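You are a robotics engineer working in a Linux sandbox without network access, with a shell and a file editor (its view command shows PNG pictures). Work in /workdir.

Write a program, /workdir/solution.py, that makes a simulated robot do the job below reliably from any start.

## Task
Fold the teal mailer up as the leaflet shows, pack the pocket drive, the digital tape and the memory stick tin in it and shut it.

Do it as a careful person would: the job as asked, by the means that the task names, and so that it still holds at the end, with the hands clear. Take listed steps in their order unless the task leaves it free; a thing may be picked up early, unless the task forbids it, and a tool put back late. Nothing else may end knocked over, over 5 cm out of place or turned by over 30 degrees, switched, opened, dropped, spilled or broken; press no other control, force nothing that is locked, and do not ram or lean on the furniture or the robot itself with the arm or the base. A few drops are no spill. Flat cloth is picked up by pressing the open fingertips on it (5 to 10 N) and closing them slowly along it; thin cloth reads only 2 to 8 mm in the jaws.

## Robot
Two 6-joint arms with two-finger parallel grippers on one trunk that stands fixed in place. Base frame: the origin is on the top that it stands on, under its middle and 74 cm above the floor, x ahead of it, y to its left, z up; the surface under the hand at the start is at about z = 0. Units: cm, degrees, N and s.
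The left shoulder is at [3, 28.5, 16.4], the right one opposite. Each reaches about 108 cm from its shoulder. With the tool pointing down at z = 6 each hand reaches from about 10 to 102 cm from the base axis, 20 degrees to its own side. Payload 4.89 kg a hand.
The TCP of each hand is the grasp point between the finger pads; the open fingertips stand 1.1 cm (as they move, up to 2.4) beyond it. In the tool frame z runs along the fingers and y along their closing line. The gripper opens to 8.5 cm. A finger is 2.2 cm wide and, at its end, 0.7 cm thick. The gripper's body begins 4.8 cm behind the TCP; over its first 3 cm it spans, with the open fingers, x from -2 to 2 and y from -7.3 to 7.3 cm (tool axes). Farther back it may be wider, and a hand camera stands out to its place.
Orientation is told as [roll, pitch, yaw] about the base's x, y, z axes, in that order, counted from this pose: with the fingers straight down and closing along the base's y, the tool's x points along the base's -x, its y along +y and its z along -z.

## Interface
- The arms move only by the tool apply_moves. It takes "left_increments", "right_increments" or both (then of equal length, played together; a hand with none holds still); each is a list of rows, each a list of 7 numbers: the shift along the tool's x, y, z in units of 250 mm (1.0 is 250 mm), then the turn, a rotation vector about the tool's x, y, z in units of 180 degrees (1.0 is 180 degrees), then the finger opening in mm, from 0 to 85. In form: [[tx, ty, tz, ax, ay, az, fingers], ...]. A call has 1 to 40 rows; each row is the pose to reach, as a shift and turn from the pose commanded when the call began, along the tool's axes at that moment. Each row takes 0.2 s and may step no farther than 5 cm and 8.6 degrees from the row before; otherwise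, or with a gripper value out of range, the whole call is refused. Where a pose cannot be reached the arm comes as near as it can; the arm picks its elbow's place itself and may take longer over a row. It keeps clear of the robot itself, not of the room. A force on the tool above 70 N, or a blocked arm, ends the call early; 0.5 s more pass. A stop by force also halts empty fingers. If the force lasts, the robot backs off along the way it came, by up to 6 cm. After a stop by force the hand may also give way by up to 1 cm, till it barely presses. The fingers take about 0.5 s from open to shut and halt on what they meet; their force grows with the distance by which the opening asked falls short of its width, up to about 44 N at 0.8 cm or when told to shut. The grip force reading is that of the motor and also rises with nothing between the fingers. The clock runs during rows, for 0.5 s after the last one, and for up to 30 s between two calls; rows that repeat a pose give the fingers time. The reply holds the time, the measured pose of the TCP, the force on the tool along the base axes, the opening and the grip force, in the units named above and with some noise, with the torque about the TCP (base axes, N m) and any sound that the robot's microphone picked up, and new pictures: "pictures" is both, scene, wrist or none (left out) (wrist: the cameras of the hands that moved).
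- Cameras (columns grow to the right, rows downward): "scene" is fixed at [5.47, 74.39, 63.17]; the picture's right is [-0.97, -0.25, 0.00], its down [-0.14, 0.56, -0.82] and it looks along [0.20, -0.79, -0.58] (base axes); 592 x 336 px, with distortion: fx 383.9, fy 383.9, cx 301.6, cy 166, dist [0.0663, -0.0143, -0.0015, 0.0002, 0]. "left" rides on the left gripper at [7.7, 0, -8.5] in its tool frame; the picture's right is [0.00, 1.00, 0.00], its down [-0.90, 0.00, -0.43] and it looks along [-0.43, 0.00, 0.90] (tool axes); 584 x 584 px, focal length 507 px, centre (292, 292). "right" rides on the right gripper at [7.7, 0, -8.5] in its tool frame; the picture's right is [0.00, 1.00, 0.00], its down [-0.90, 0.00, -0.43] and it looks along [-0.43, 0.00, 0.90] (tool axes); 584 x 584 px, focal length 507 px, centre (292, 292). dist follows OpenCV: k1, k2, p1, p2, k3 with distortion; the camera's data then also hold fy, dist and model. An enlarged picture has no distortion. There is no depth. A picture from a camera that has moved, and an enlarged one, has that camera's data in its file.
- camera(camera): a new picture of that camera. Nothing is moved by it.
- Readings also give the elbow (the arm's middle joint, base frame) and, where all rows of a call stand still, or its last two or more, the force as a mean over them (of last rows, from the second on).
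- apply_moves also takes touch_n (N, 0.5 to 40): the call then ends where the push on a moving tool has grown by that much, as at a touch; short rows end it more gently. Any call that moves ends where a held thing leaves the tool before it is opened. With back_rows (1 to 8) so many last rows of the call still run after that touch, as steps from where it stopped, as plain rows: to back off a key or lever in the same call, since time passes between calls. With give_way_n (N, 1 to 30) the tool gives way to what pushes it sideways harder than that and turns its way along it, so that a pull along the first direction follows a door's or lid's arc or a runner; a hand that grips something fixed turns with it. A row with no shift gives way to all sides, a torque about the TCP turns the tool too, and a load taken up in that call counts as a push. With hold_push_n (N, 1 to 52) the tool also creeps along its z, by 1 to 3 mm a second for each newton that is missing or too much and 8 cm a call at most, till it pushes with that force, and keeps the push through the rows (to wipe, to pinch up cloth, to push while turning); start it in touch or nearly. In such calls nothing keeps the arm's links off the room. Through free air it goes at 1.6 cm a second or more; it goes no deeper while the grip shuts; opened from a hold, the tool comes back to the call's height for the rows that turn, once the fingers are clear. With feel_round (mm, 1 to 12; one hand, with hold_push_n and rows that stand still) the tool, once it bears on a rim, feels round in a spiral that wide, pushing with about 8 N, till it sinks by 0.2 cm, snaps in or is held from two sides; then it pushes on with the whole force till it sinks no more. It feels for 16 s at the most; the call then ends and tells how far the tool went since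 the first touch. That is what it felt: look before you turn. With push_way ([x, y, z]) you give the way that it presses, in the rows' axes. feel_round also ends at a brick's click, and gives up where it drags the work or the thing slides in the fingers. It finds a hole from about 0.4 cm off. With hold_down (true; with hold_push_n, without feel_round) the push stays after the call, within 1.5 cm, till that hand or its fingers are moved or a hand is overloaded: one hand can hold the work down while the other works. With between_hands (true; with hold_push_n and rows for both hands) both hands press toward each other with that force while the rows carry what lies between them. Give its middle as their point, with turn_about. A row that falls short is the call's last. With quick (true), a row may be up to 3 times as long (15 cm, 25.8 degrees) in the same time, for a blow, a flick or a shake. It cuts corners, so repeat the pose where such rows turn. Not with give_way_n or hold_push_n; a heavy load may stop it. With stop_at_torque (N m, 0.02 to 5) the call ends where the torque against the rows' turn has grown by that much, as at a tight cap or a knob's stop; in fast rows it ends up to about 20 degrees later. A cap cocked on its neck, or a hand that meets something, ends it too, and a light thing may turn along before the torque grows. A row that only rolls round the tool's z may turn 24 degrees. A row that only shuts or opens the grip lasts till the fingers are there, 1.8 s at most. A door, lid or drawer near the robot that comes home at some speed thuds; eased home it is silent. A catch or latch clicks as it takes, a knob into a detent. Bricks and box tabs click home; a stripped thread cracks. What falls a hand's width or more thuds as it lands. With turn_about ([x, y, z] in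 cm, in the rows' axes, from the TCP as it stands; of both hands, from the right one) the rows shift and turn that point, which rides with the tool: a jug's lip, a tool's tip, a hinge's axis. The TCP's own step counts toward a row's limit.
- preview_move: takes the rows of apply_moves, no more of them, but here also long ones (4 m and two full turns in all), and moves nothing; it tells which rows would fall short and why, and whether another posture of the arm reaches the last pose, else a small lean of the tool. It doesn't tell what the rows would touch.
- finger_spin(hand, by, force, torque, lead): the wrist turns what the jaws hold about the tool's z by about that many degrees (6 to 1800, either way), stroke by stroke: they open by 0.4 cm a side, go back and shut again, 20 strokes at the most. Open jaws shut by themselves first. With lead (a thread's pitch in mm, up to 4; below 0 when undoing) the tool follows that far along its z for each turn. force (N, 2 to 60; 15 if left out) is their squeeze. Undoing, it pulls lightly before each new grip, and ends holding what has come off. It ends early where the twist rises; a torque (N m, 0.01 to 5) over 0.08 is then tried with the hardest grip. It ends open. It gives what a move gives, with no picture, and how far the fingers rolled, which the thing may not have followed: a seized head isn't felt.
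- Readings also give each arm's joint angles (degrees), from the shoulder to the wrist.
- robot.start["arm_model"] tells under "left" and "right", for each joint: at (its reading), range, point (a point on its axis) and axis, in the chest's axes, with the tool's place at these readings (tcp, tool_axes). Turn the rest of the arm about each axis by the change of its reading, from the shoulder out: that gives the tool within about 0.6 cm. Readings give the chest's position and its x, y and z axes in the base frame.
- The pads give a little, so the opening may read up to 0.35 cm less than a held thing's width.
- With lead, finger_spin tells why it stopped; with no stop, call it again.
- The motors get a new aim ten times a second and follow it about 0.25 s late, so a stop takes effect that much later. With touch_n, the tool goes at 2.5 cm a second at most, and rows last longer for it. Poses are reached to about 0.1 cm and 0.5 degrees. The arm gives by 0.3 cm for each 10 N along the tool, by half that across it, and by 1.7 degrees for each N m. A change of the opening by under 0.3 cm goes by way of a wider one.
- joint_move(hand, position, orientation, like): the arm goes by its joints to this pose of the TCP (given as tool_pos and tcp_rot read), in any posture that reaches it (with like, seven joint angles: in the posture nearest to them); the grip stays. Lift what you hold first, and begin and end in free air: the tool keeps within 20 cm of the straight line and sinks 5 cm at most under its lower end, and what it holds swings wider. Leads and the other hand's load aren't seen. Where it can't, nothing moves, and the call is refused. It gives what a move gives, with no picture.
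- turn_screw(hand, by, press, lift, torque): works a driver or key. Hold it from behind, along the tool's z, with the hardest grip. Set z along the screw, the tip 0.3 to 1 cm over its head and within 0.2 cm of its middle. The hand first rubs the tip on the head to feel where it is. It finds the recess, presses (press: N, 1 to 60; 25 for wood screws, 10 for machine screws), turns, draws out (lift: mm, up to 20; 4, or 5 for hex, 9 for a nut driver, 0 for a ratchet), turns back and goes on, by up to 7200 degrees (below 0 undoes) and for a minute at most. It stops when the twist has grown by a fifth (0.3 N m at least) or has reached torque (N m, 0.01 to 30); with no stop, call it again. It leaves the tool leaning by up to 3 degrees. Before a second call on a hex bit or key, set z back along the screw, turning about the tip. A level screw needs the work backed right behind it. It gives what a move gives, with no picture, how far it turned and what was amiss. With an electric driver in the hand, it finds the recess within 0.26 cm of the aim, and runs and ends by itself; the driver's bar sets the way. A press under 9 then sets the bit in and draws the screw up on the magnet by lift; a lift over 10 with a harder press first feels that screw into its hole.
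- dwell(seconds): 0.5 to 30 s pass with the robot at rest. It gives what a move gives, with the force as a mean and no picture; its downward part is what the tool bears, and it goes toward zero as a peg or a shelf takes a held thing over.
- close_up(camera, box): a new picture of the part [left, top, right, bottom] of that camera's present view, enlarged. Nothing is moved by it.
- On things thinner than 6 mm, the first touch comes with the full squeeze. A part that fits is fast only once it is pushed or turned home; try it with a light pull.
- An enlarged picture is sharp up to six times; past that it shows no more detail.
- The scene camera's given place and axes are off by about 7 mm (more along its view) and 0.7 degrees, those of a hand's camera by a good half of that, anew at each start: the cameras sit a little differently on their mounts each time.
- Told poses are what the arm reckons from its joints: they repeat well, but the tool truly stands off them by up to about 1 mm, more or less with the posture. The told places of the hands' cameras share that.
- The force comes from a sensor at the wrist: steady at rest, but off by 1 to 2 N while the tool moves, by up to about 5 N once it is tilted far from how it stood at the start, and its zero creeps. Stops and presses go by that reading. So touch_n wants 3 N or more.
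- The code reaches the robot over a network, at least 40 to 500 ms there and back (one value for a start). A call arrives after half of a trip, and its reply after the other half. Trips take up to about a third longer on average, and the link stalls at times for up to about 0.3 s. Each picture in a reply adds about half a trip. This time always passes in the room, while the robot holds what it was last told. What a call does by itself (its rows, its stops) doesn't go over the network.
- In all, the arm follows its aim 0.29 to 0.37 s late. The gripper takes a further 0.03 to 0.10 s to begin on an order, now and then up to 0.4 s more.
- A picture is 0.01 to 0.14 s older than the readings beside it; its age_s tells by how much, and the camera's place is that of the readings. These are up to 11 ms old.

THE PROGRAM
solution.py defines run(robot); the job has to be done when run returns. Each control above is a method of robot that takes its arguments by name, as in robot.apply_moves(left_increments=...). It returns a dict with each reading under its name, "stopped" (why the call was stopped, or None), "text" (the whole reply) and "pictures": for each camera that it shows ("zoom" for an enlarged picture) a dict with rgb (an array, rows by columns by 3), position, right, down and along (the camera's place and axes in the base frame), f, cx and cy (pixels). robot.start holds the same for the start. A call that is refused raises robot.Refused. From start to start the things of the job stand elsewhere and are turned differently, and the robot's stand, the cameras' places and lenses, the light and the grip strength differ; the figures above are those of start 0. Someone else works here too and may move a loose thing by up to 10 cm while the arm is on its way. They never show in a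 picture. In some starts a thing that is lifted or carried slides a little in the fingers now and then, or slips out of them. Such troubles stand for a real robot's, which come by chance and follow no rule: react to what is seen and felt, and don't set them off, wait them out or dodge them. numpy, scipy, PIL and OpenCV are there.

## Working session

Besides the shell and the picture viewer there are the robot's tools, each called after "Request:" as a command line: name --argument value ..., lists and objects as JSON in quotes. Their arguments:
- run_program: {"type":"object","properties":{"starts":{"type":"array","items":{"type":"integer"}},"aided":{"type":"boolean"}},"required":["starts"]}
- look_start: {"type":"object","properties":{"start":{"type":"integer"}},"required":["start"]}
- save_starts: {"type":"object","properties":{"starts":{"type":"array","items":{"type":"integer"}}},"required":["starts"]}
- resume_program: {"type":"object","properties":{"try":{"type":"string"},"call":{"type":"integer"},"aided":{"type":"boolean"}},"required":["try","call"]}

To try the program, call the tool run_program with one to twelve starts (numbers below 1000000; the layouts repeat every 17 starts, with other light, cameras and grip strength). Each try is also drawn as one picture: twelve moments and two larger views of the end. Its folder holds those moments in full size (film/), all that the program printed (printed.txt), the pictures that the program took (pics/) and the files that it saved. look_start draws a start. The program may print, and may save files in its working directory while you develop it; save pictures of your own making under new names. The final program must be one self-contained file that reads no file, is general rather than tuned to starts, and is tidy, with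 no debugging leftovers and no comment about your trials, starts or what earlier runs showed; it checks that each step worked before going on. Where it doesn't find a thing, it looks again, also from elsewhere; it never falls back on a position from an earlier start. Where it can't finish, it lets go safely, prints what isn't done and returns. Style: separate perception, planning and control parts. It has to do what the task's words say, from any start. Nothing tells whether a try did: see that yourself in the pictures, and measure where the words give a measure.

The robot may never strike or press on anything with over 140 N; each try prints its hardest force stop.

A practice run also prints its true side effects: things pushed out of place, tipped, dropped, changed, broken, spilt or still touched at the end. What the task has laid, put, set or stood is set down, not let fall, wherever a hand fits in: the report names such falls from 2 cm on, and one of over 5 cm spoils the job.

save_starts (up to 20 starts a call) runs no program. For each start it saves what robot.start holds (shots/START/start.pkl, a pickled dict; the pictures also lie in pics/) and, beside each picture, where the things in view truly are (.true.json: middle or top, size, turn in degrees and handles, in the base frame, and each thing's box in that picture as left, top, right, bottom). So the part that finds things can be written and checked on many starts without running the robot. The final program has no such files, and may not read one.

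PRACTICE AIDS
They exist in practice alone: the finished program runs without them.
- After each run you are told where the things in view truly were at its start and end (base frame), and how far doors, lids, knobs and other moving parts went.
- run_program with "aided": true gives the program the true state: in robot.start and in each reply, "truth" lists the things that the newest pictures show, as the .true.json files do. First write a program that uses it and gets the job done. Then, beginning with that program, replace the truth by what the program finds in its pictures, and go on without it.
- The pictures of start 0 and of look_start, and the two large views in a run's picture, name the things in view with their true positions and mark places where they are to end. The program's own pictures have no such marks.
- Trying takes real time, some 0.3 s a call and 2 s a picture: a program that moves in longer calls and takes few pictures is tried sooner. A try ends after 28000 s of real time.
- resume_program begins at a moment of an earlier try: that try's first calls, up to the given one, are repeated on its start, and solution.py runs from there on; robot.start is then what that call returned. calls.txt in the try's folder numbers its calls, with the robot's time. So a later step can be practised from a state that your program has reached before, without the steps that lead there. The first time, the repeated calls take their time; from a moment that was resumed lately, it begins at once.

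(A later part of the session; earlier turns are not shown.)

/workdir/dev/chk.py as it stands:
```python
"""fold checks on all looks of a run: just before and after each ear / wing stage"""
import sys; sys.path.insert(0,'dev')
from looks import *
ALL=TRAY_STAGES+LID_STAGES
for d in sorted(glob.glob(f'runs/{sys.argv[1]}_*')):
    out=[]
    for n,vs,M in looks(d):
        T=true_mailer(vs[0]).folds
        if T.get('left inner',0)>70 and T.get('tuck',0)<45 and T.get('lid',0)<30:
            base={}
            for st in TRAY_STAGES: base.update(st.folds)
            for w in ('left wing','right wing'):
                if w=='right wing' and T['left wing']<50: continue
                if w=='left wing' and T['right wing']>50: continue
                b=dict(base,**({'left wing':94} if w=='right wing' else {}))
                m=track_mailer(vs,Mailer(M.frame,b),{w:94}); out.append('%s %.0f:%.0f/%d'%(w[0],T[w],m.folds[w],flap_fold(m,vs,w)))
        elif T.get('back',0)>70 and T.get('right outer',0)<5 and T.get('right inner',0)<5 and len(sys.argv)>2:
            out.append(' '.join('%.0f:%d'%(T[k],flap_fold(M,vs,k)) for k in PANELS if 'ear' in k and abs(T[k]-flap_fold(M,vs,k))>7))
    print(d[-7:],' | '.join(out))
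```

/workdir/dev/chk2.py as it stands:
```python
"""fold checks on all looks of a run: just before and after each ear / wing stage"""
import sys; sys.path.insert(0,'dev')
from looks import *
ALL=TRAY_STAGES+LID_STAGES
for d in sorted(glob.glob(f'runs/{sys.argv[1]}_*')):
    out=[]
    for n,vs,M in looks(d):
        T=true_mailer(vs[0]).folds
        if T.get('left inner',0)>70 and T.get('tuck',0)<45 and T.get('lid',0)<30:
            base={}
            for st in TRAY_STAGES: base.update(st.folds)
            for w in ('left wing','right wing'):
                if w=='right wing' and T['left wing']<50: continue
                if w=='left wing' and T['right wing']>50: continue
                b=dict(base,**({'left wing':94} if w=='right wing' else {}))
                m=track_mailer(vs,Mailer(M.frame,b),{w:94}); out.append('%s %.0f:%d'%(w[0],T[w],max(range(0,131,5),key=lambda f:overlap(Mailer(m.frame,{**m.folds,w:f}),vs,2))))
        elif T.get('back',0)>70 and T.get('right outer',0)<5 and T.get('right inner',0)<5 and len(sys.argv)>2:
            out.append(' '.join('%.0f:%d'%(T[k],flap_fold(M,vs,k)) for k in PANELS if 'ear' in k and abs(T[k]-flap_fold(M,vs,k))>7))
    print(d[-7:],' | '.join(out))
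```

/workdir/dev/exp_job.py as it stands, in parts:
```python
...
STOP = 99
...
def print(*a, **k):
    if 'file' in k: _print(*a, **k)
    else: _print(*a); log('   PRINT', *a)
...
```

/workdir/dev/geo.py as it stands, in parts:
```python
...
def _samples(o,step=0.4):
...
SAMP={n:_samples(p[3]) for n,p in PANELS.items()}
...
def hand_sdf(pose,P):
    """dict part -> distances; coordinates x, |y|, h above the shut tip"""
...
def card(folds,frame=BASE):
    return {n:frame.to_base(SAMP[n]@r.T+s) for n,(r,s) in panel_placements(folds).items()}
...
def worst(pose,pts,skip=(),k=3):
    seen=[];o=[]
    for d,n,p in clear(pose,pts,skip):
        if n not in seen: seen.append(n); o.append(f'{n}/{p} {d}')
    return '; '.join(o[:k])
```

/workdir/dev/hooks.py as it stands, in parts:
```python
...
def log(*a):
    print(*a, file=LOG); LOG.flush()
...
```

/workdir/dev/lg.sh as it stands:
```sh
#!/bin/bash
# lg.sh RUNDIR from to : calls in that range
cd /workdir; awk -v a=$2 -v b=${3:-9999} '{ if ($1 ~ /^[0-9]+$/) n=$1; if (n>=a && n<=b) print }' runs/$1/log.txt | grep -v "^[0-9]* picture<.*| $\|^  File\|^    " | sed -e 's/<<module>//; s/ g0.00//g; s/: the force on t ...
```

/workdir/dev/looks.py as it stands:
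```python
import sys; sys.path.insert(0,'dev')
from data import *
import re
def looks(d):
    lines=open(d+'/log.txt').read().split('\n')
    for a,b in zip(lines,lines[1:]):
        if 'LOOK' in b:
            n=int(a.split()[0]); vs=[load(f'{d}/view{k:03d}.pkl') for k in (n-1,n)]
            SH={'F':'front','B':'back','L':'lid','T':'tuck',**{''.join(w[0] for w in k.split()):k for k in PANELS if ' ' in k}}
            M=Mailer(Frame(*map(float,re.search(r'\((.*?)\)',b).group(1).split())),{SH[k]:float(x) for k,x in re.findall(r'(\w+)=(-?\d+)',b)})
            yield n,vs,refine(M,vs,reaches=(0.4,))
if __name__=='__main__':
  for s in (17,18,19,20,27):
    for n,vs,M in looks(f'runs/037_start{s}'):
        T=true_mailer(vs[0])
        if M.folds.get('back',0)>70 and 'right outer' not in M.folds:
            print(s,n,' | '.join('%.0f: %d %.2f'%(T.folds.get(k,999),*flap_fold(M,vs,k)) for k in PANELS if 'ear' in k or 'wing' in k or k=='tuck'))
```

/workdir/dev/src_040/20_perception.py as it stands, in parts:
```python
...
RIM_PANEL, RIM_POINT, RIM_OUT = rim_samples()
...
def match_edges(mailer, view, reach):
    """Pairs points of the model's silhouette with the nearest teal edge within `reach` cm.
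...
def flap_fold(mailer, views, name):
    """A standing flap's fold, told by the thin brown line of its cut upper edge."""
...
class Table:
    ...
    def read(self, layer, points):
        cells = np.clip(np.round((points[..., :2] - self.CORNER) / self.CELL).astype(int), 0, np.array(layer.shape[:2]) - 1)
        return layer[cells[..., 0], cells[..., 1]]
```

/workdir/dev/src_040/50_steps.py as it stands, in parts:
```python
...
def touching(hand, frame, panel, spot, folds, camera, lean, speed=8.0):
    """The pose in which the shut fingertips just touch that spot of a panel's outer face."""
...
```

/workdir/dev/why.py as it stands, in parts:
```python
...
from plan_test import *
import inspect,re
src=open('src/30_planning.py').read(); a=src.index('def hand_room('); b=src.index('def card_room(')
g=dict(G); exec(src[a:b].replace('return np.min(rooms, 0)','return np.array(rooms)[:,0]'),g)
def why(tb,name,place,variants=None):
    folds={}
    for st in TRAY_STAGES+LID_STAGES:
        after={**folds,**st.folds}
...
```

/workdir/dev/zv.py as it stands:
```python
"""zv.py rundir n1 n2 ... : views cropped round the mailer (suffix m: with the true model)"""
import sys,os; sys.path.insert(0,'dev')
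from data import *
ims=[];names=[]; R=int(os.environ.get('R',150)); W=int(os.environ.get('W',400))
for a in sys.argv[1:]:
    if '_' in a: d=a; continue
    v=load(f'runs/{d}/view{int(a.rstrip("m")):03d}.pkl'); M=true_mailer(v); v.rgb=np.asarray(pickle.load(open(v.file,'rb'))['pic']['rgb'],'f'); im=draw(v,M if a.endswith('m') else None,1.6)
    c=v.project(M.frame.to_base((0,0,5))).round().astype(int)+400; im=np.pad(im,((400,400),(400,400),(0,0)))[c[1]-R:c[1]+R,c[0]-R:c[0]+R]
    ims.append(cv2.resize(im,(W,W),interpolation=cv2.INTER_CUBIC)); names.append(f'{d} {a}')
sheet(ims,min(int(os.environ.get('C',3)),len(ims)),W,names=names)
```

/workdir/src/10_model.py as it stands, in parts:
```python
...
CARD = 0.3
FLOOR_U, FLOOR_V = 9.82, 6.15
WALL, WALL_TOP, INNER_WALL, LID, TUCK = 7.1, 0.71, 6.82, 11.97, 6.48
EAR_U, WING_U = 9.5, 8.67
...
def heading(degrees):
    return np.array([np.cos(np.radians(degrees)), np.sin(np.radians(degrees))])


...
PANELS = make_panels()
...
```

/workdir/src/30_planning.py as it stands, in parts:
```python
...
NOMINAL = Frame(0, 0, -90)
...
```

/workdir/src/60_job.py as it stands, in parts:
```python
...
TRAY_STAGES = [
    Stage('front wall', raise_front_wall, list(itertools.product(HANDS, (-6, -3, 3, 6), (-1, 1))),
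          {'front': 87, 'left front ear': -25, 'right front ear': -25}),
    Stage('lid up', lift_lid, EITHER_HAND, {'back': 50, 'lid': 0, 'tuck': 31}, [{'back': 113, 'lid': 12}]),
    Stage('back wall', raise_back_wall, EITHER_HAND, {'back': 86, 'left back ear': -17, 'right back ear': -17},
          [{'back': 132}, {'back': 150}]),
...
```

View /workdir/tmp/v.png

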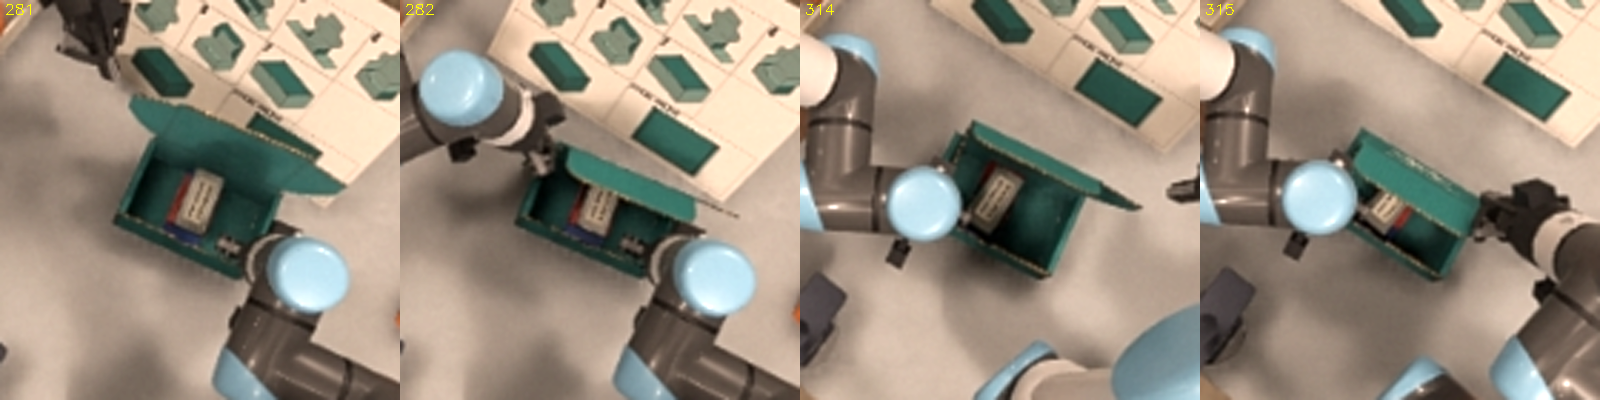

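```bash
cd /workdir; cat > /tmp/w.py <<'EOF'
import sys; sys.path.insert(0,'dev')
from geo import *
import geo
geo.SAMP['right wing']=geo._samples(PANELS['right wing'][3],0.08)
base={}
for st in TRAY_STAGES: base.update(st.folds)
base.update(back=91,front=90,tuck=27)
hand='right'; s=1; frame=NOMINAL; name='right wing'
def at(fold, cam, speed=8):
    folds = {'back': 89, 'lid': -np.interp(fold, (90, 150), (0, 8)), name: fold}
    lean = (s * np.interp(fold, (0, 90, 160), (35, 30, 10)), -np.interp(fold, (0, 90, 160), (-20, 10, 32)))
    return touching(hand, frame, name, (s * (WING_U + 5.0), FLOOR_V + WALL + 5.3), folds, heading(np.interp(fold, *cam)) * (s, 1), lean, speed)
for cam in (((0,160),(20,-70)),((0,60,160),(-15,-65,-70)),((0,60,160),(-25,-70,-70))):
  print(cam)
  for f in (0,20,30,40,50,60,70,80,100):
    p=at(f,cam); best=None; L=min(10,f/3)
    for w in range(-10,130):
        pts=card({**base,'lid':L,name:w},frame); d=np.min(list(hand_sdf(p,pts[name]).values()),0)
        if d.min()<CARD/2: best=(w,geo.SAMP[name][d.argmin()])
    if best: w,q=best; print('  ',f,w,q[:2],'ratio %.2f'%((q[0]-WING_U)/(q[1]-13.25)/np.cos(np.radians(w))),worst(p,card({**base,'lid':L,name:w},frame),(name,),2))
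EOF
python /tmp/w.py
python - <<'EOF'
s=open('/workdir/dev/chk.py').read()
s=s.replace("out.append('%s %.0f:%.0f/%d'%(w[0],T[w],m.folds[w],flap_fold(m,vs,w)))","out.append('%s %.0f:%d/%d'%(w[0],T[w],*pa(m,vs,w)))")
s=s.replace("ALL=","""import inspect
src=open('src/20_perception.py').read(); src=src[src.index('def match_edges'):src.index('def agreement')].replace('found[rim]','found,rim'); exec(src)
def pa(m,vs,w):
    on=RIM_PANEL==list(PANELS).index(w); r=[match_edges(m,v,0.4)[-2:] for v in vs]
    return sum(f[on].sum() for f,_ in r),sum(x[on].sum() for _,x in r)
ALL=""")
open('/workdir/dev/chk2.py','w').write(s)
EOF
python dev/chk2.py 040;python dev/chk2.py 038
```

```text
((0, 160), (20, -70))
   0 -2 [13.92 19.64] ratio 0.82 right wing/links 0.92; lid/pad 4.18
   20 8 [13.79 19.77] ratio 0.79 right wing/links 0.93; lid/pad 4.03
   30 14 [13.41 20.03] ratio 0.72 right wing/links 1.02; lid/pad 3.82
   40 24 [13.28 20.16] ratio 0.73 right wing/links 1.09; lid/pad 3.52
   50 35 [13.15 20.28] ratio 0.78 right wing/links 1.21; lid/pad 3.23
   60 47 [12.89 20.41] ratio 0.86 right wing/links 1.29; lid/pad 2.95
   70 60 [12.13 19.9 ] ratio 1.04 right wing/links 1.3; lid/pad 2.69
   80 75 [12.13 20.03] ratio 1.97 right wing/links 1.29; lid/pad 2.49
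   100 104 [12.13 20.16] ratio -2.07 right wing/links 1.01; tuck/backbox 1.88
((0, 60, 160), (-15, -65, -70))
   0 -3 [14.56 19.26] ratio 0.98 right wing/links 0.85; lid/pad 4.09
   20 10 [14.3  19.52] ratio 0.91 right wing/links 0.99; lid/pad 3.87
   30 17 [13.92 19.77] ratio 0.84 right wing/links 1.1; lid/pad 3.61
   40 28 [13.66 20.03] ratio 0.83 right wing/links 1.21; lid/pad 3.31
   50 39 [13.41 20.16] ratio 0.88 right wing/links 1.28; lid/pad 3.0
   60 52 [13.28 20.28] ratio 1.06 right wing/links 1.29; tuck/links 2.6
   70 65 [13.15 20.41] ratio 1.48 right wing/links 1.01; tuck/links 1.82
   80 77 [11.74 20.67] ratio 1.84 right wing/links 0.94; tuck/links 1.66
   100 106 [11.49 20.03] ratio -1.51 right wing/links 0.97; tuck/body 1.3
((0, 60, 160), (-25, -70, -70))
   0 -4 [14.3  19.39] ratio 0.92 right wing/links 0.86; lid/pad 4.16
   20 9 [14.05 19.64] ratio 0.85 right wing/links 0.98; lid/pad 3.95
   30 16 [14.05 19.  ] ratio 0.97 right wing/links 1.1; lid/pad 3.7
   40 27 [13.79 19.26] ratio 0.96 right wing/links 1.22; lid/pad 3.38
   50 38 [13.66 19.39] ratio 1.03 right wing/links 1.27; lid/pad 3.06
   60 51 [13.15 20.41] ratio 0.99 right wing/links 1.29; tuck/links 2.68
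   70 65 [13.15 20.41] ratio 1.48 right wing/links 1.06; tuck/links 1.64
   80 77 [11.87 20.54] ratio 1.95 right wing/links 0.88; tuck/links 1.29
   100 106 [11.87 20.8 ] ratio -1.54 right wing/links 0.96; tuck/body 1.33
tart132 
start28 l 0:30/31 | l 0:29/29 | l 0:30/31 | l 0:29/30 | l 95:25/26 | r 1:9/26 | r 94:25/26
start29 l 0:14/28 | l 0:14/28 | l 0:13/28 | l 0:14/28 | l 0:14/28 | l 0:14/28 | l 0:14/28 | l 0:14/28 | l 97:26/27 | r 1:15/36 | l 97:26/26 | r 1:14/35 | l 101:25/26 | r 1:15/36 | l 101:25/25 | r 1:14/34 | l 101:25/26 | r 1:4/25 | l 101:25/25 | r 1:5/26 | l 103:25/25 | r 1:4/25 | l 103:12/13 | r 1:11/31 | r 97:34/34
start31 l 0:27/28 | l 0:27/28 | l 0:27/28 | l 0:27/28 | l 96:26/26 | r 1:10/26 | r 96:25/26
start32 l 0:11/27 | l 0:13/27 | l 0:9/27 | l 0:9/26 | l 96:13/14 | r 1:21/31 | r 97:34/35
start33 l 0:24/25 | l 0:24/25 | l 0:24/25 | l 0:24/25 | l 98:24/25 | r 1:9/24 | r 93:26/27
start38 l 0:27/28 | l 0:26/28 | l 0:27/28 | l 0:27/28 | l 96:24/25 | r 1:14/28 | r 95:27/27
start39 l 0:11/27 | l 0:12/23 | l 0:13/23 | l 0:12/23 | l 0:12/23 | l 0:12/23 | l 0:12/23 | l 0:13/23 | l 0:0/15 | l 96:11/12 | r 1:12/21 | r 97:24/24
start42 l 0:14/28 | l 0:14/28 | l 0:14/28 | l 0:14/28 | l 34:2/14 | l 34:0/8 | l 95:9/9 | r 1:19/26 | l 94:10/11 | r 1:18/30 | l 94:5/11 | r 13:24/24 | r 96:29/33
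start43 l 0:28/30 | l 0:31/34 | l 0:32/35 | l 0:2/24 | l 0:2/25 | l 0:14/28 | l 0:14/28 | l 0:14/28 | l 0:13/27 | l 96:15/15 | r 1:9/26 | l 96:14/15 | r 1:8/25 | l 100:13/14 | r 1:11/32 | l 100:13/14 | r 1:13/33 | l 101:12/13 | r 1:11/32 | l 101:13/14 | r 1:11/32 | l 102:12/13 | r 1:15/36
tart115 l 0:29/37 | l 0:28/30 | l 0:29/31 | l 0:31/31 | l 0:30/31 | l 0:29/31
start21 l 0:26/26 | l 0:28/28 | l 0:28/28 | l 0:26/26 | l 0:28/28
start22 
start23 l 0:27/29 | l 0:29/32 | l 0:28/31 | l 0:29/32 | l 0:31/33 | l 0:32/34 | l 0:33/35 | l 0:8/30 | l 100:26/27 | r 0:3/24 | r 101:20/21 | r 101:26/29 | r 101:25/28
start25 
start26 l 0:27/29 | l 0:22/22 | l 0:26/26 | l 0:24/24
```

```bash
cd /workdir; sed -i 's/on=RIM_PANEL==list(PANELS).index(w);/on=(RIM_PANEL==list(PANELS).index(w))\&(RIM_OUT@PANELS[w][1]>0);/; s/out.append(.%s %.0f:%d\/%d.%(w\[0\],T\[w\],\*pa(m,vs,w)))/m.folds[w]>50 and out.append("%s %.0f:%d\/%d"%(w[0],T[w],*pa(m,vs,w)))/' dev/chk2.py; python dev/chk2.py 040; grep -n "LOOK" -B2 runs/040_start42/log.txt | grep -A1 -E "^[0-9]+-(31|32)[0-9] " | cut -c1-60 | head; python dev/zv.py 040_start42 309 310 327 328
```

```text
tart132 
start28 l 95:12/13 | r 1:0/13 | r 94:12/13
start29 l 0:1/15 | l 0:1/15 | l 0:0/15 | l 0:1/15 | l 0:1/15 | l 0:1/15 | l 0:1/15 | l 0:1/15 | l 97:13/14 | r 1:0/11 | l 97:13/13 | r 1:0/11 | l 101:12/13 | r 1:0/11 | l 101:12/12 | r 1:0/11 | l 101:12/13 | r 1:0/11 | l 101:12/12 | r 1:0/11 | l 103:12/12 | r 1:1/12 | l 103:12/13 | r 1:1/11 | r 97:11/11
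start31 l 96:13/13 | r 1:0/13 | r 96:12/13
start32 l 0:1/14 | l 0:1/14 | l 0:0/14 | l 0:0/13 | l 96:9/10 | r 1:2/10 | r 97:9/10
start33 l 98:9/10 | r 1:0/15 | r 93:13/14
start38 l 96:11/12 | r 1:1/15 | r 95:14/14
start39 l 0:0/14 | l 0:0/10 | l 0:0/10 | l 0:0/10 | l 0:0/10 | l 0:0/10 | l 0:0/10 | l 0:0/10 | l 0:0/15 | l 96:11/12 | r 1:3/5 | r 97:5/5
start42 l 0:1/15 | l 0:1/15 | l 0:1/15 | l 0:1/15 | l 34:1/13 | l 34:0/8 | l 95:9/9 | r 1:1/5 | l 94:10/11 | r 1:0/7 | l 94:3/9 | r 13:4/4 | r 96:3/7
start43 l 0:1/11 | l 0:1/12 | l 0:1/15 | l 0:1/15 | l 0:1/15 | l 0:1/15 | l 96:15/15 | r 1:2/9 | l 96:14/15 | r 1:2/9 | l 100:13/14 | r 1:0/10 | l 100:13/14 | r 1:1/10 | l 101:12/13 | r 1:1/11 | l 101:13/14 | r 1:0/10 | l 102:12/13 | r 1:1/11
378-310 picture<view None | 
379:   LOOK (30.5 -11.7 -81) err (0.08 -0.04) 0.1 ag 0.93 F=
--
398-327 picture<view None | 
399-328 picture<view None | 
400:   LOOK (29.8 -11.0 -83) err (0.13 0.02) 0.1 ag 0.95 F=9
```

View /workdir/tmp/v.png

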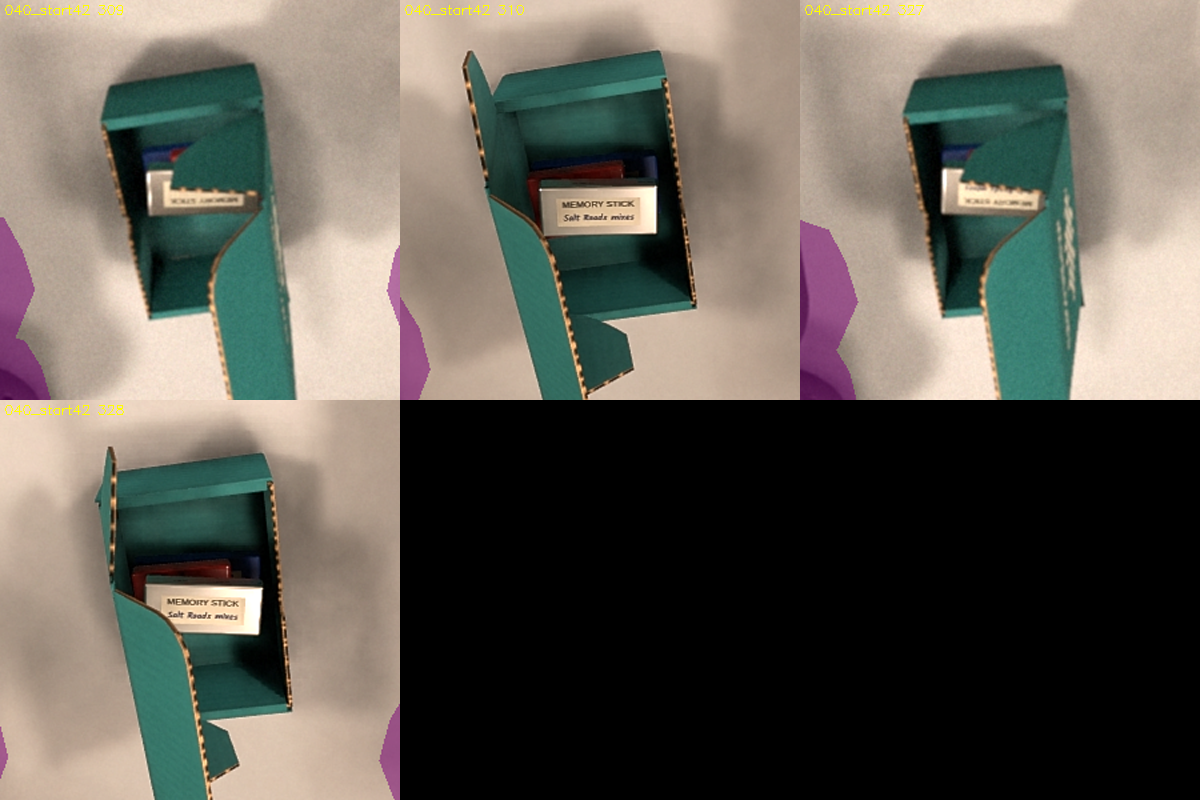

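```bash
cd /workdir; python - <<'EOF'
s=open('/tmp/w.py').read()
s=s.replace("(s * (WING_U + 5.0), FLOOR_V + WALL + 5.3)","(s * (WING_U + np.interp(fold,(50,100),(U,5))), FLOOR_V + WALL + np.interp(fold,(50,100),(V,5.3)))")
s=s.replace("for cam in (((0,160),(20,-70)),((0,60,160),(-15,-65,-70)),((0,60,160),(-25,-70,-70))):\n  print(cam)","for cam,U,V in ((((0,60),(-20,-70)),5,4.5),(((0,60),(-20,-70)),4.8,4.0)):\n  print(cam,U,V)")
open('/tmp/w.py','w').write(s)
EOF
python /tmp/w.py
```

```text
((0, 60), (-20, -70)) 5 4.5
   0 -3 [14.43 18.49] ratio 1.10 right wing/links 0.41; lid/pad 4.11
   20 11 [14.17 18.75] ratio 1.02 right wing/links 0.58; lid/pad 3.9
   30 18 [14.05 18.24] ratio 1.13 right wing/links 0.59; lid/pad 3.66
   40 29 [13.92 18.36] ratio 1.17 right wing/links 0.66; lid/pad 3.38
   50 40 [13.41 19.52] ratio 0.99 right wing/links 0.71; lid/pad 3.11
   60 52 [13.28 19.77] ratio 1.15 right wing/links 0.87; tuck/links 2.59
   70 66 [13.15 20.03] ratio 1.63 right wing/links 0.83; tuck/links 1.62
   80 78 [11.74 20.28] ratio 2.10 right wing/links 0.69; tuck/links 1.35
   100 106 [11.87 20.8 ] ratio -1.54 right wing/links 0.96; tuck/body 1.33
((0, 60), (-20, -70)) 4.8 4.0
   0 -3 [14.17 17.98] ratio 1.17 right wing/links 0.17; lid/pad 3.92
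   20 11 [14.05 18.36] ratio 1.07 right wing/links 0.32; lid/pad 3.71
   30 19 [13.92 17.72] ratio 1.24 right wing/links 0.34; lid/pad 3.49
   40 29 [13.53 18.75] ratio 1.01 right wing/links 0.3; lid/pad 3.22
   50 41 [13.28 18.88] ratio 1.09 right wing/links 0.41; lid/pad 2.97
   60 52 [13.15 19.39] ratio 1.19 right wing/links 0.53; tuck/links 2.5
   70 66 [13.15 19.64] ratio 1.72 right wing/links 0.68; tuck/links 1.59
   80 78 [11.74 20.03] ratio 2.18 right wing/links 0.55; tuck/links 1.33
   100 106 [11.87 20.8 ] ratio -1.54 right wing/links 0.96; tuck/body 1.33
```

```bash
cd /workdir; awk '/== 13 /{c++} c>=1' runs/040_start38/log.txt | grep -v picture | cut -c1-250 | head -42
```

```text
== 13 fold the tuck flap call 274 t 654.2
   ROOM ['left'] 2.0
275 travel<hold_side 659.9 R(9.5 -4.8 9.50) g2.79 f(0 -1 0)  | 
277 hold_side<crease_tuck 662.9 R(9.5 -3.3 4.05) g0.97 f(0 0 1)  | rt=86 ri=95
278 travel<crease_tuck 666.9 L(0.1 3.5 25.57) g0.00 f(-1 0 1)  | 
279 crease_tuck<fold 670.5 L(0.1 -0.3 17.05) g0.00 f(-2 -1 3)  | T=111 drive[37.8, -12.3, 1.1] y172 t0
280 crease_tuck<fold 672.8 L(0.1 1.3 27.87) g0.00 f(-1 0 0)  | T=56
281 crease_tuck<fold 675.0 R(15.5 -5.8 10.53) g2.75 f(-1 -1 1)  | 
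282 travel<views_from 679.8 L(-23.9 -3.0 42.00) g8.51 f(0 1 0) R(15.8 1.9 42.00) g8.47 f(-1 -1 0)  | 
   LOOK (37.4 -12.1 -98) err (0.03 -0.01) -0.7 ag 0.96 F=90 lfe=85 rfe=86 B=89 L=2 T=55 lbe=85 rbe=85 ro=90 rt=91 ri=90 lo=89 lt=90 li=90 lw=97 rw=94 0.6s
== 14 fold the lid call 284 t 679.8
   PLAN lid left (26.5 -12.0 -90) 6.6s
285 travel<take_handle 690.4 L(-4.1 -6.7 8.96) g4.64 f(0 1 1)  | 
287 take_handle<slide_by_handle 694.2 L(-4.1 -6.2 1.19) g0.29 f(0 0 1)  | M[37.3, -12.1, 0.2] y-98 t0 drive[37.7, -12.3, 1.1] y172 t0 tape[38.4, -12.2, 2.7] y172 t0 tin[37.8, -12.2, 4.4] y171 t0
288 slide_by_handle<make_room 698.2 L(-4.2 -6.1 1.18) g0.29 f(0 2 0)  | M[26.4, -12.0, 0.2] y-90 t0 drive[26.8, -12.1, 1.1] y179 t0 tape[27.6, -11.9, 2.7] y179 t0 tin[26.9, -11.9, 4.4] y179 t0
289 slide_by_handle<make_room 700.1 L(-4.0 -6.1 10.93) g2.99 f(-1 1 0)  | M[26.4, -11.9, 0.2] y-90 t0
290 travel<views_from 703.5 L(-23.9 0.1 42.06) g8.51 f(0 1 1) R(16.1 0.1 42.07) g8.47 f(0 0 0)  | 
   LOOK (26.5 -12.0 -91) err (0.07 0.06) -0.7 ag 0.99 F=90 lfe=85 rfe=85 B=89 L=2 T=54 lbe=84 rbe=85 ro=89 rt=90 ri=90 lo=89 lt=90 li=90 lw=96 rw=93 0.5s
   ROOM ['right'] 1.7
293 travel<shut_lid 708.3 L(-12.9 10.8 4.59) g0.00 f(1 0 0)  | 
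295 shut_lid<fold 710.8 L(0.2 7.8 1.48) g0.00 f(1 -1 0)  | 
296 travel<shut_lid 714.0 R(0.1 5.9 22.20) g6.89 f(2 1 2)  | 
297 shut_lid<fold 716.0 R(0.1 4.0 18.81) g5.61 f(0 2 2)  | L=2 T=68
298 knead<shut_lid 717.2 R(0.0 3.7 17.94) g5.17 f(0 0 2)  | T=87
299 knead<shut_lid 718.4 R(0.1 3.5 16.97) g4.69 f(-1 0 3)  | L=5 T=107
300 knead<shut_lid 719.8 R(0.1 1.3 15.69) g4.84 f(0 1 3)  | L=18 T=110
301 knead<shut_lid 721.8 R(0.0 -0.9 13.29) g5.04 f(-1 -1 3)  | L=33 T=112
302 knead<shut_lid 723.2 R(-0.0 -2.0 11.22) g5.19 f(-2 -1 5)  | L=48 drive[26.9, -12.0, 1.1] y179 t0 tin[27.0, -11.9, 4.4] y179 t0
303 knead<shut_lid 724.2 R(-0.0 -2.5 10.89) g4.80 f(0 -2 2) stopped in row 2 (right hand): the held thing left the tool; the commanded pose is now the measured one | M[26.7, -11.9, 0.2] y-91 t0 L=53 drive[27.1, -12.0, 1.1] y179 t0 tape[27.8, -11.9, 2
304 knead<shut_lid 725.4 R(-0.0 -3.0 10.20) g4.95 f(0 1 14)  | M[27.0, -12.0, 0.2] y-91 t0 L=58 T=106 drive[27.4, -12.1, 1.1] y179 t0 tape[28.2, -12.0, 2.7] y179 t0 tin[27.6, -12.0, 4.4] y178 t0
305 knead<shut_lid 727.6 R(-0.1 -3.3 9.90) g5.43 f(6 7 35)  | F=85 T=100 tape[28.1, -11.9, 2.7] y179 t0
306 knead<shut_lid 729.3 R(-0.0 -4.0 8.46) g5.63 f(-2 0 2)  | M[26.9, -12.0, 0.2] y-90 t0 L=71 T=83 drive[27.3, -12.1, 1.1] y179 t0 tin[27.5, -11.9, 4.4] y178 t0
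307 knead<shut_lid 730.5 R(-0.0 -4.5 8.80) g6.25 f(0 1 1)  | M[26.8, -12.0, 0.2] y-90 t0 T=65 drive[27.2, -12.1, 1.1] y179 t0 tape[27.9, -11.9, 2.7] y179 t0 tin[27.6, -11.9, 4.4] y179 t0
308 shut_lid<fold 732.5 R(-0.0 -4.8 7.75) g6.80 f(0 5 10)  | M[26.7, -12.0, 0.2] y-90 t0 L=85 T=39
309 wait<shut_lid 736.7 rf(0 4 10)  | T=37 drive[27.1, -12.1, 1.1] y179 t0 tin[27.5, -11.9, 4.4] y179 t0
310 shut_lid<fold 738.4 L(-12.9 10.3 4.53) g0.00 f(1 0 0) R(-0.0 -3.6 11.82) g6.64 f(0 1 0)  | L=54 T=52
311 travel<views_from 742.6 L(-24.0 -0.3 42.09) g8.51 f(0 1 0) R(16.0 -0.0 42.06) g8.51 f(0 0 0)  | L=52
   LOOK (26.8 -12.0 -91) err (-0.01 0.06) -0.7 ag 1.00 F=85 lfe=83 rfe=84 B=91 L=52 T=54 lbe=85 rbe=86 ro=88 rt=90 ri=90 lo=89 lt=90 li=90 lw=94 rw=94 0.4s
   PRINT Trying to fold the lid: the crease "lid" stands at 52 degrees, not 96.
314 travel<views_from 744.8 L(-24.0 0.1 41.96) g8.51 f(-1 1 0) R(16.0 0.1 42.06) g8.51 f(0 0 -1)  | 
   LOOK (26.8 -12.0 -91) err (-0.03 0.07) -0.8 ag 1.00 F=85 lfe=83 rfe=84 B=91 L=52 T=54 lbe=85 rbe=86 ro=88 rt=90 ri=90 lo=90 lt=90 li=90 lw=94 rw=94 0.5s
== 14 fold the lid call 316 t 744.8
```

```bash
cd /workdir; for s in 28 31 32 33 39; do echo "# $s"; grep -E "shut_lid" runs/040_start$s/log.txt | sed -e 's/drive\[[^]]*\] y[-0-9]* t[0-9]*//; s/tape\[[^]]*\] y[-0-9]* t[0-9]*//; s/tin\[[^]]*\] y[-0-9]* t[0-9]*//; s/stopped in.*|/STOP |/; s/[a-z_]*<[a-z_]* [0-9.]*//' | sed -n '2p;8,16p' | cut -c1-130; done
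```

```text
# 28
301  L(-0.2 7.3 1.39) g0.00 f(0 0 0)  | 
307  R(-0.1 -1.0 13.41) g5.16 f(1 3 1)  | L=32 T=110
308  R(-0.2 -2.1 11.40) g5.16 f(1 0 4)  | L=47
309  R(-0.2 -2.9 10.26) g4.84 f(0 0 2) STOP | M[26.8, -12.0, 0.2] y-90 t0 L=57 T=108   
310  R(-0.1 -2.9 9.65) g4.88 f(1 -1 3)  | L=61  
311  R(-0.1 -3.4 8.53) g4.84 f(0 0 4)  | L=70 T=104
312  R(-0.1 -3.7 8.32) g5.56 f(1 3 1)  | M[26.7, -12.0, 0.2] y-90 t0  
313  R(-0.0 -4.2 8.62) g6.20 f(1 2 1)  | M[26.6, -12.0, 0.2] y-90 t0 L=72   
314  R(-0.0 -4.7 7.27) g6.64 f(0 0 2)  | M[26.5, -12.0, 0.2] y-90 t0 L=90 T=89 
315   | 
# 31
305  L(-0.1 7.6 1.54) g0.00 f(1 2 0)  | 
311  R(-0.2 -1.1 13.32) g5.07 f(0 -1 2)  | L=34 
312  R(-0.2 -2.2 11.28) g5.20 f(0 -1 4)  | L=48 
313  R(-0.2 -3.0 10.18) g4.84 f(-1 -1 1) STOP | M[27.0, -12.1, 0.2] y-90 t0 L=58 T=106   
314  lf(0 2 0) R(-0.1 -3.1 9.61) g4.81 f(-1 -2 2)  | M[27.1, -12.1, 0.2] y-90 t0 L=64   
315  lf(0 2 0) R(-0.1 -3.6 8.58) g4.81 f(0 1 3)  | L=70 T=103
316  R(-0.1 -4.0 8.42) g5.56 f(0 2 2)  |  
317  R(-0.0 -4.4 8.71) g6.32 f(0 1 2)  | M[26.9, -12.1, 0.2] y-90 t0 L=72   
318  R(-0.1 -5.0 7.36) g6.60 f(0 0 3)  | L=90 T=90 
319  lf(1 2 0) rf(0 0 2)  | 
# 32
340  L(0.5 7.7 1.63) g0.00 f(0 1 0)  | 
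346  R(0.1 -1.2 13.27) g4.91 f(0 -1 4)  | L=35 T=110
347  R(0.0 -2.2 11.22) g5.24 f(-1 -1 5)  | L=48 
348  R(0.0 -2.7 9.79) g4.91 f(-2 -1 4)  | L=60   
349  R(0.1 -3.3 8.83) g6.21 f(-1 1 1) STOP | M[28.2, -10.5, 0.2] y-84 t0 L=63 T=106 
350  R(0.1 -3.2 8.66) g4.88 f(0 1 2)  | M[28.2, -10.5, 0.2] y-85 t0 L=69 li=92  
351  R(0.1 -3.6 8.49) g5.59 f(-2 1 2)  | T=104 
352  R(0.1 -4.1 8.78) g6.21 f(0 1 1)  | M[28.0, -10.5, 0.2] y-85 t0 L=71   
353  R(0.1 -4.6 7.42) g6.60 f(0 -1 3)  | L=90 T=90 
354  rf(0 -1 3)  | 
# 33
300  L(0.3 7.6 1.56) g0.00 f(0 0 2)  | 
306  R(-0.1 -0.9 13.44) g5.08 f(-1 0 5)  | L=33 T=111
307  R(-0.1 -2.0 11.24) g5.16 f(1 -1 5)  | L=48
308  R(-0.1 -2.7 9.79) g4.92 f(0 -1 4)  | M[26.6, -9.0, 0.2] y-90 t0 L=59  
309  R(-0.1 -3.2 8.71) g4.92 f(2 -2 4)  | L=69 T=104  
310  R(-0.2 -3.6 8.57) g5.52 f(0 2 3)  | 
311  R(-0.2 -4.0 8.77) g6.24 f(0 1 1)  | M[26.4, -9.0, 0.2] y-90 t0 L=72   
312  lf(-1 0 2) R(-0.2 -4.6 7.39) g6.64 f(-1 -1 2)  | L=90 T=90  
313  rf(0 -1 2)  | 
314  L(-12.8 10.8 4.54) g0.00 f(0 0 2) R(-0.1 -3.3 11.83) g6.64 f(0 0 -1)  | 
# 39
395  L(0.2 7.3 1.56) g0.00 f(1 1 0)  | 
401  R(0.1 -1.1 13.22) g5.07 f(1 -2 3)  | L=36
402  R(0.1 -2.1 11.28) g5.21 f(-2 -3 5)  | L=49 T=110 
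403  R(0.1 -2.5 10.35) g5.07 f(0 -4 1) STOP | M[31.0, -10.6, 0.2] y-73 t0 B=90 L=58   
404  R(0.0 -2.8 9.67) g4.88 f(0 -2 2)  | M[31.1, -10.6, 0.2] y-73 t0 L=61
405  lf(1 2 0) R(0.1 -3.3 8.65) g4.85 f(0 -4 4)  | M[31.1, -10.5, 0.2] y-73 t0 L=70 T=104
406  R(0.0 -3.5 8.42) g5.57 f(-1 0 3)  | M[30.9, -10.6, 0.2] y-73 t0   
407  R(0.1 -4.0 8.66) g6.29 f(1 1 2)  | M[30.8, -10.6, 0.2] y-73 t0 L=72   
408  R(0.1 -4.7 7.32) g6.59 f(1 -1 3)  | L=91 T=89 ri=94
409  rf(1 -1 3)  | 
```

```bash
cd /workdir; W=400 dev/lg.sh 040_start38 317 328 | sed -e 's/drive\[[^]]*\] y[-0-9]* t[0-9]*//; s/tape\[[^]]*\] y[-0-9]* t[0-9]*//; s/tin\[[^]]*\] y[-0-9]* t[0-9]*//; s/stopped in.*|/STOP |/' | cut -c1-170
```

```text
317 travel<shut_lid 749.6 L(-12.8 10.6 4.52) f(2 0 -1) | 
319 shut_lid<fold 752.0 L(0.1 7.5 1.53) f(1 0 0) | 
320 travel<shut_lid 755.4 R(-0.1 -3.2 11.32) g6.25 f(-1 -1 1) | M[27.2, -12.0, 0.2] y-91 t0 L=61 T=66 
321 shut_lid<fold 757.9 R(-0.1 -4.7 7.69) g6.84 f(1 6 11) | M[27.1, -12.0, 0.2] y-91 t0 L=85 T=38 
322 wait<shut_lid 762.1 rf(1 6 10) | T=36
323 shut_lid<fold 763.9 L(-13.0 10.0 4.51) f(1 0 0) R(-0.1 -3.7 11.64) g6.69 | L=55 T=52
324 travel<views_from 768.0 L(-24.0 -0.8 42.01) g8.47 R(16.0 -0.1 41.89) g8.51 f(-1 0 0) | L=54
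 LOOK (27.1 -12.0 -91) err (-0.03 -0.01) 0.1 ag 1.00 F=85 lfe=83 rfe=84 B=91 L=54 T=54 lbe=86 rbe=86 ro=88 rt=90 ri=90 lo=89 lt=90 li=90 lw=94 rw=94 0.5s
 PRINT Trying to fold the lid: the crease "lid" stands at 54 degrees, not 96.
327 travel<views_from 770.3 L(-24.0 -0.5 41.98) g8.47 f(0 1 0) R(16.0 0.4 41.99) g8.51 f(0 0 -1) | 
```

```bash
cd /workdir; cat > dev/st.sh <<'EOF'
#!/bin/bash
# st.sh RUNDIR TASK [nth attempt] : compact log of one task
cd /workdir; awk -v k="^== $2 " -v n=${3:-1} '$0 ~ /^==/ {on=0} $0 ~ k {c++; on=(c==n)} on' runs/$1/log.txt | grep -v "picture<" | sed -E -e "${KEEP:-s/(drive|tape|tin)\[[^]]*\] y[-0-9]* t[0-9]*//g}" -e 's/stops so far: [0-9]*, the hardest at [0-9]* N//; s/stopped in row ([0-9]*) \([a-z]* hand\): the (.{12})[^|]*/STOP\1 \2 /; s/<[a-z_]* [0-9.]*//; s/ g0.00//g; s/ f\(0 0 0\)//; s/  */ /g; s/, 0.2\]/]/; s/ t0//g' | cut -c1-${W:-150}
EOF
chmod +x dev/st.sh; dev/st.sh 040_start132 5 | tail -12;  dev/st.sh 040_start132 6 | head -32; dev/st.sh 040_start32 6 | sed -n 8,24p
```

```text
106 travel L(-6.6 -0.7 8.94) f(0 1 0) | 
108 press_on L(-6.6 -0.7 0.64) f(-1 0 0) | 
109 press_down L(-6.6 -0.7 0.26) f(-3 -6 28) | 
111 travel lf(-4 -7 31) R(6.4 2.5 2.40) f(3 -4 -1) | B=86 rbe=142
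112 wait lf(-3 -6 31) rf(2 -3 -1) | 
113 fold_ears lf(-3 -6 31) R(19.4 4.2 10.58) f(2 -3 -1) | B=89 rbe=82
114 fold_ears lf(-1 -3 30) R(6.5 -3.1 2.43) f(1 -1 0) | M[31.3, 12.0] y-89 F=85 rfe=151
115 wait lf(-1 -3 30) | M[31.4, 12.0] y-89
116 fold_ears lf(-2 -2 30) R(11.2 -11.4 10.25) f(1 -1 -1) | M[31.4, 11.9] y-89 rfe=87
117 fold_ears L(-15.5 -2.3 9.86) f(0 1 0) | M[31.3, 12.0] y-89
118 travel L(-15.9 0.0 42.03) g8.51 f(-1 0 0) R(24.0 -0.7 42.02) g8.51 | T=25
 LOOK (31.3 12.0 -89) err (0.03 0.03) -0.1 ag 0.97 F=85 lfe=83 rfe=83 B=88 L=-0 T=24 lbe=83 rbe=82 0.5s
== 6 fold the right side wall call 120 t 339.6
 ROOM ['right'] 1.6
121 travel L(-6.4 -0.8 9.01) f(-1 0 0) | 
123 press_on L(-6.4 -0.8 0.65) f(0 1 0) | 
124 press_down L(-6.4 -0.8 0.23) f(-3 -7 28) | 
126 travel lf(-3 -7 29) R(26.4 -0.8 6.06) f(0 0 1) | 
127 lift_edge lf(-3 -6 29) R(26.3 -0.8 0.22) f(1 0 0) | 
128 feel lf(-3 -6 29) R(26.2 -0.8 -0.03) STOP8 force on the | M[31.3, 11.9] y-89
129 feel lf(-3 -5 28) R(25.6 -0.9 0.02) f(1 0 0) STOP11 force on the | M[31.4, 11.9] y-89
130 lift_edge lf(-7 -6 29) R(20.3 -1.0 6.62) f(3 -1 8) | M[31.4, 12.0] y-89 rt=3 ri=74
131 roll_side lf(-6 -6 31) R(8.5 -0.9 9.47) g5.51 f(1 0 1) | B=84 rbe=88 ro=78 rt=11 ri=73
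132 knead lf(-6 -6 32) R(8.4 -0.9 7.63) g5.74 f(0 0 1) | ri=90
133 knead lf(-6 -6 31) R(8.3 -0.9 7.20) g5.33 f(6 -2 26) | ro=74 rt=14 ri=101
134 knead lf(-6 -6 32) R(8.3 -0.9 5.70) g4.44 f(6 1 9) | B=86 rfe=99 rbe=105 ro=91 rt=46 ri=80
135 knead lf(-6 -5 31) R(8.3 -0.9 4.56) g3.51 f(-3 1 8) | rfe=89 rbe=89 ro=87 rt=52 ri=94
136 knead lf(-6 -5 31) R(8.3 -1.0 4.46) g3.44 f(-15 -3 27) | ri=95
137 knead lf(1 -4 30) R(8.7 -1.0 3.78) g3.51 f(-15 -2 23) | M[31.5, 11.8] y-89 ro=89 ri=108
138 knead lf(1 -4 29) R(8.6 0.0 3.97) g3.51 f(-18 6 33) | rt=61 ri=97
139 knead lf(2 -4 29) R(8.4 0.0 3.59) g3.51 f(-22 4 51) | rt=94 ri=64
140 grip lf(3 -4 29) R(8.4 0.0 3.62) g3.51 f(-18 3 51) | M[31.5, 11.7] y-89
141 knead lf(0 0 2) R(8.3 0.1 3.71) g3.51 f(0 1 8) STOP5 force on the | M[31.5, 11.6] y-89 rt=88 ri=68
 PRINT Trying to fold the right side wall: a hand met something hard.
142 knead lf(1 0 3) R(8.2 0.1 3.74) g3.51 f(-1 -1 3) | 
143 knead R(8.3 0.0 5.94) g6.33 f(0 0 3) | ro=79 rt=58 ri=60
144 knead R(8.3 0.0 5.99) g6.25 f(0 0 3) | 
145 knead R(8.4 -0.0 10.56) g6.03 f(0 0 -1) | rfe=86 rbe=84 ro=50 rt=55 ri=58
146 knead lf(-1 0 3) R(11.4 -3.0 11.49) g6.03 f(1 0 0) | 
147 knead L(-6.6 -0.8 0.29) f(-1 0 3) | 
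148 knead L(-6.6 -0.8 5.98) f(0 0 -1) | 
149 knead L(-6.6 -0.8 6.01) f(0 1 -1) | 
150 knead L(-6.6 -0.7 10.71) f(0 0 -1) | 
151 knead L(-9.5 -3.7 11.75) | 
148 feel lf(-3 -6 29) R(26.6 -0.6 0.00) STOP9 force on the | 
149 feel lf(-3 -6 29) R(26.1 -0.6 0.03) STOP8 force on the | 
150 lift_edge lf(-3 -6 29) R(20.7 -0.6 6.34) | 
151 lift_edge lf(-3 -5 28) R(21.3 -0.6 5.47) | 
152 roll_side lf(-2 -4 28) R(8.7 -0.5 9.62) g5.53 f(10 2 6) | M[39.0, -1.6, 0.4] y-95 t2 B=83 lo=2
153 knead lf(-2 -5 28) R(8.5 -0.9 7.52) g5.71 f(1 0 1) | M[39.1, -1.6] y-94 B=80 lo=1
154 knead lf(-2 -5 28) R(8.3 -0.8 6.16) g5.00 f(0 0 1) | 
155 knead lf(-2 -5 28) R(8.2 -0.9 5.26) g4.00 | 
156 knead lf(-2 -5 28) R(8.6 -0.9 4.13) g2.99 f(0 1 0) | 
157 knead lf(-2 -4 28) R(9.0 -0.9 3.22) g2.01 f(0 0 1) | 
158 knead lf(-2 -4 28) R(9.4 -0.9 2.75) g1.12 f(0 0 1) | 
159 knead lf(-2 -4 28) R(9.6 -0.2 2.43) g1.45 f(0 -2 1) | 
160 knead lf(-2 -2 30) R(9.6 -0.5 1.35) g1.45 f(0 -6 4) | M[39.2, -1.6] y-93 B=89
161 grip lf(-3 -1 30) R(9.7 -0.6 1.27) g0.68 f(0 -6 4) | M[39.3, -1.6] y-93 rbe=85
 PRINT Trying to fold the right side wall: the side wall is not between the fingers.
162 knead lf(-3 -1 30) R(9.7 -0.5 1.21) g2.75 f(-1 0 0) | rbe=82
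163 knead lf(-3 -1 30) R(9.7 -0.5 5.99) g5.97 f(-1 0 0) | 
```

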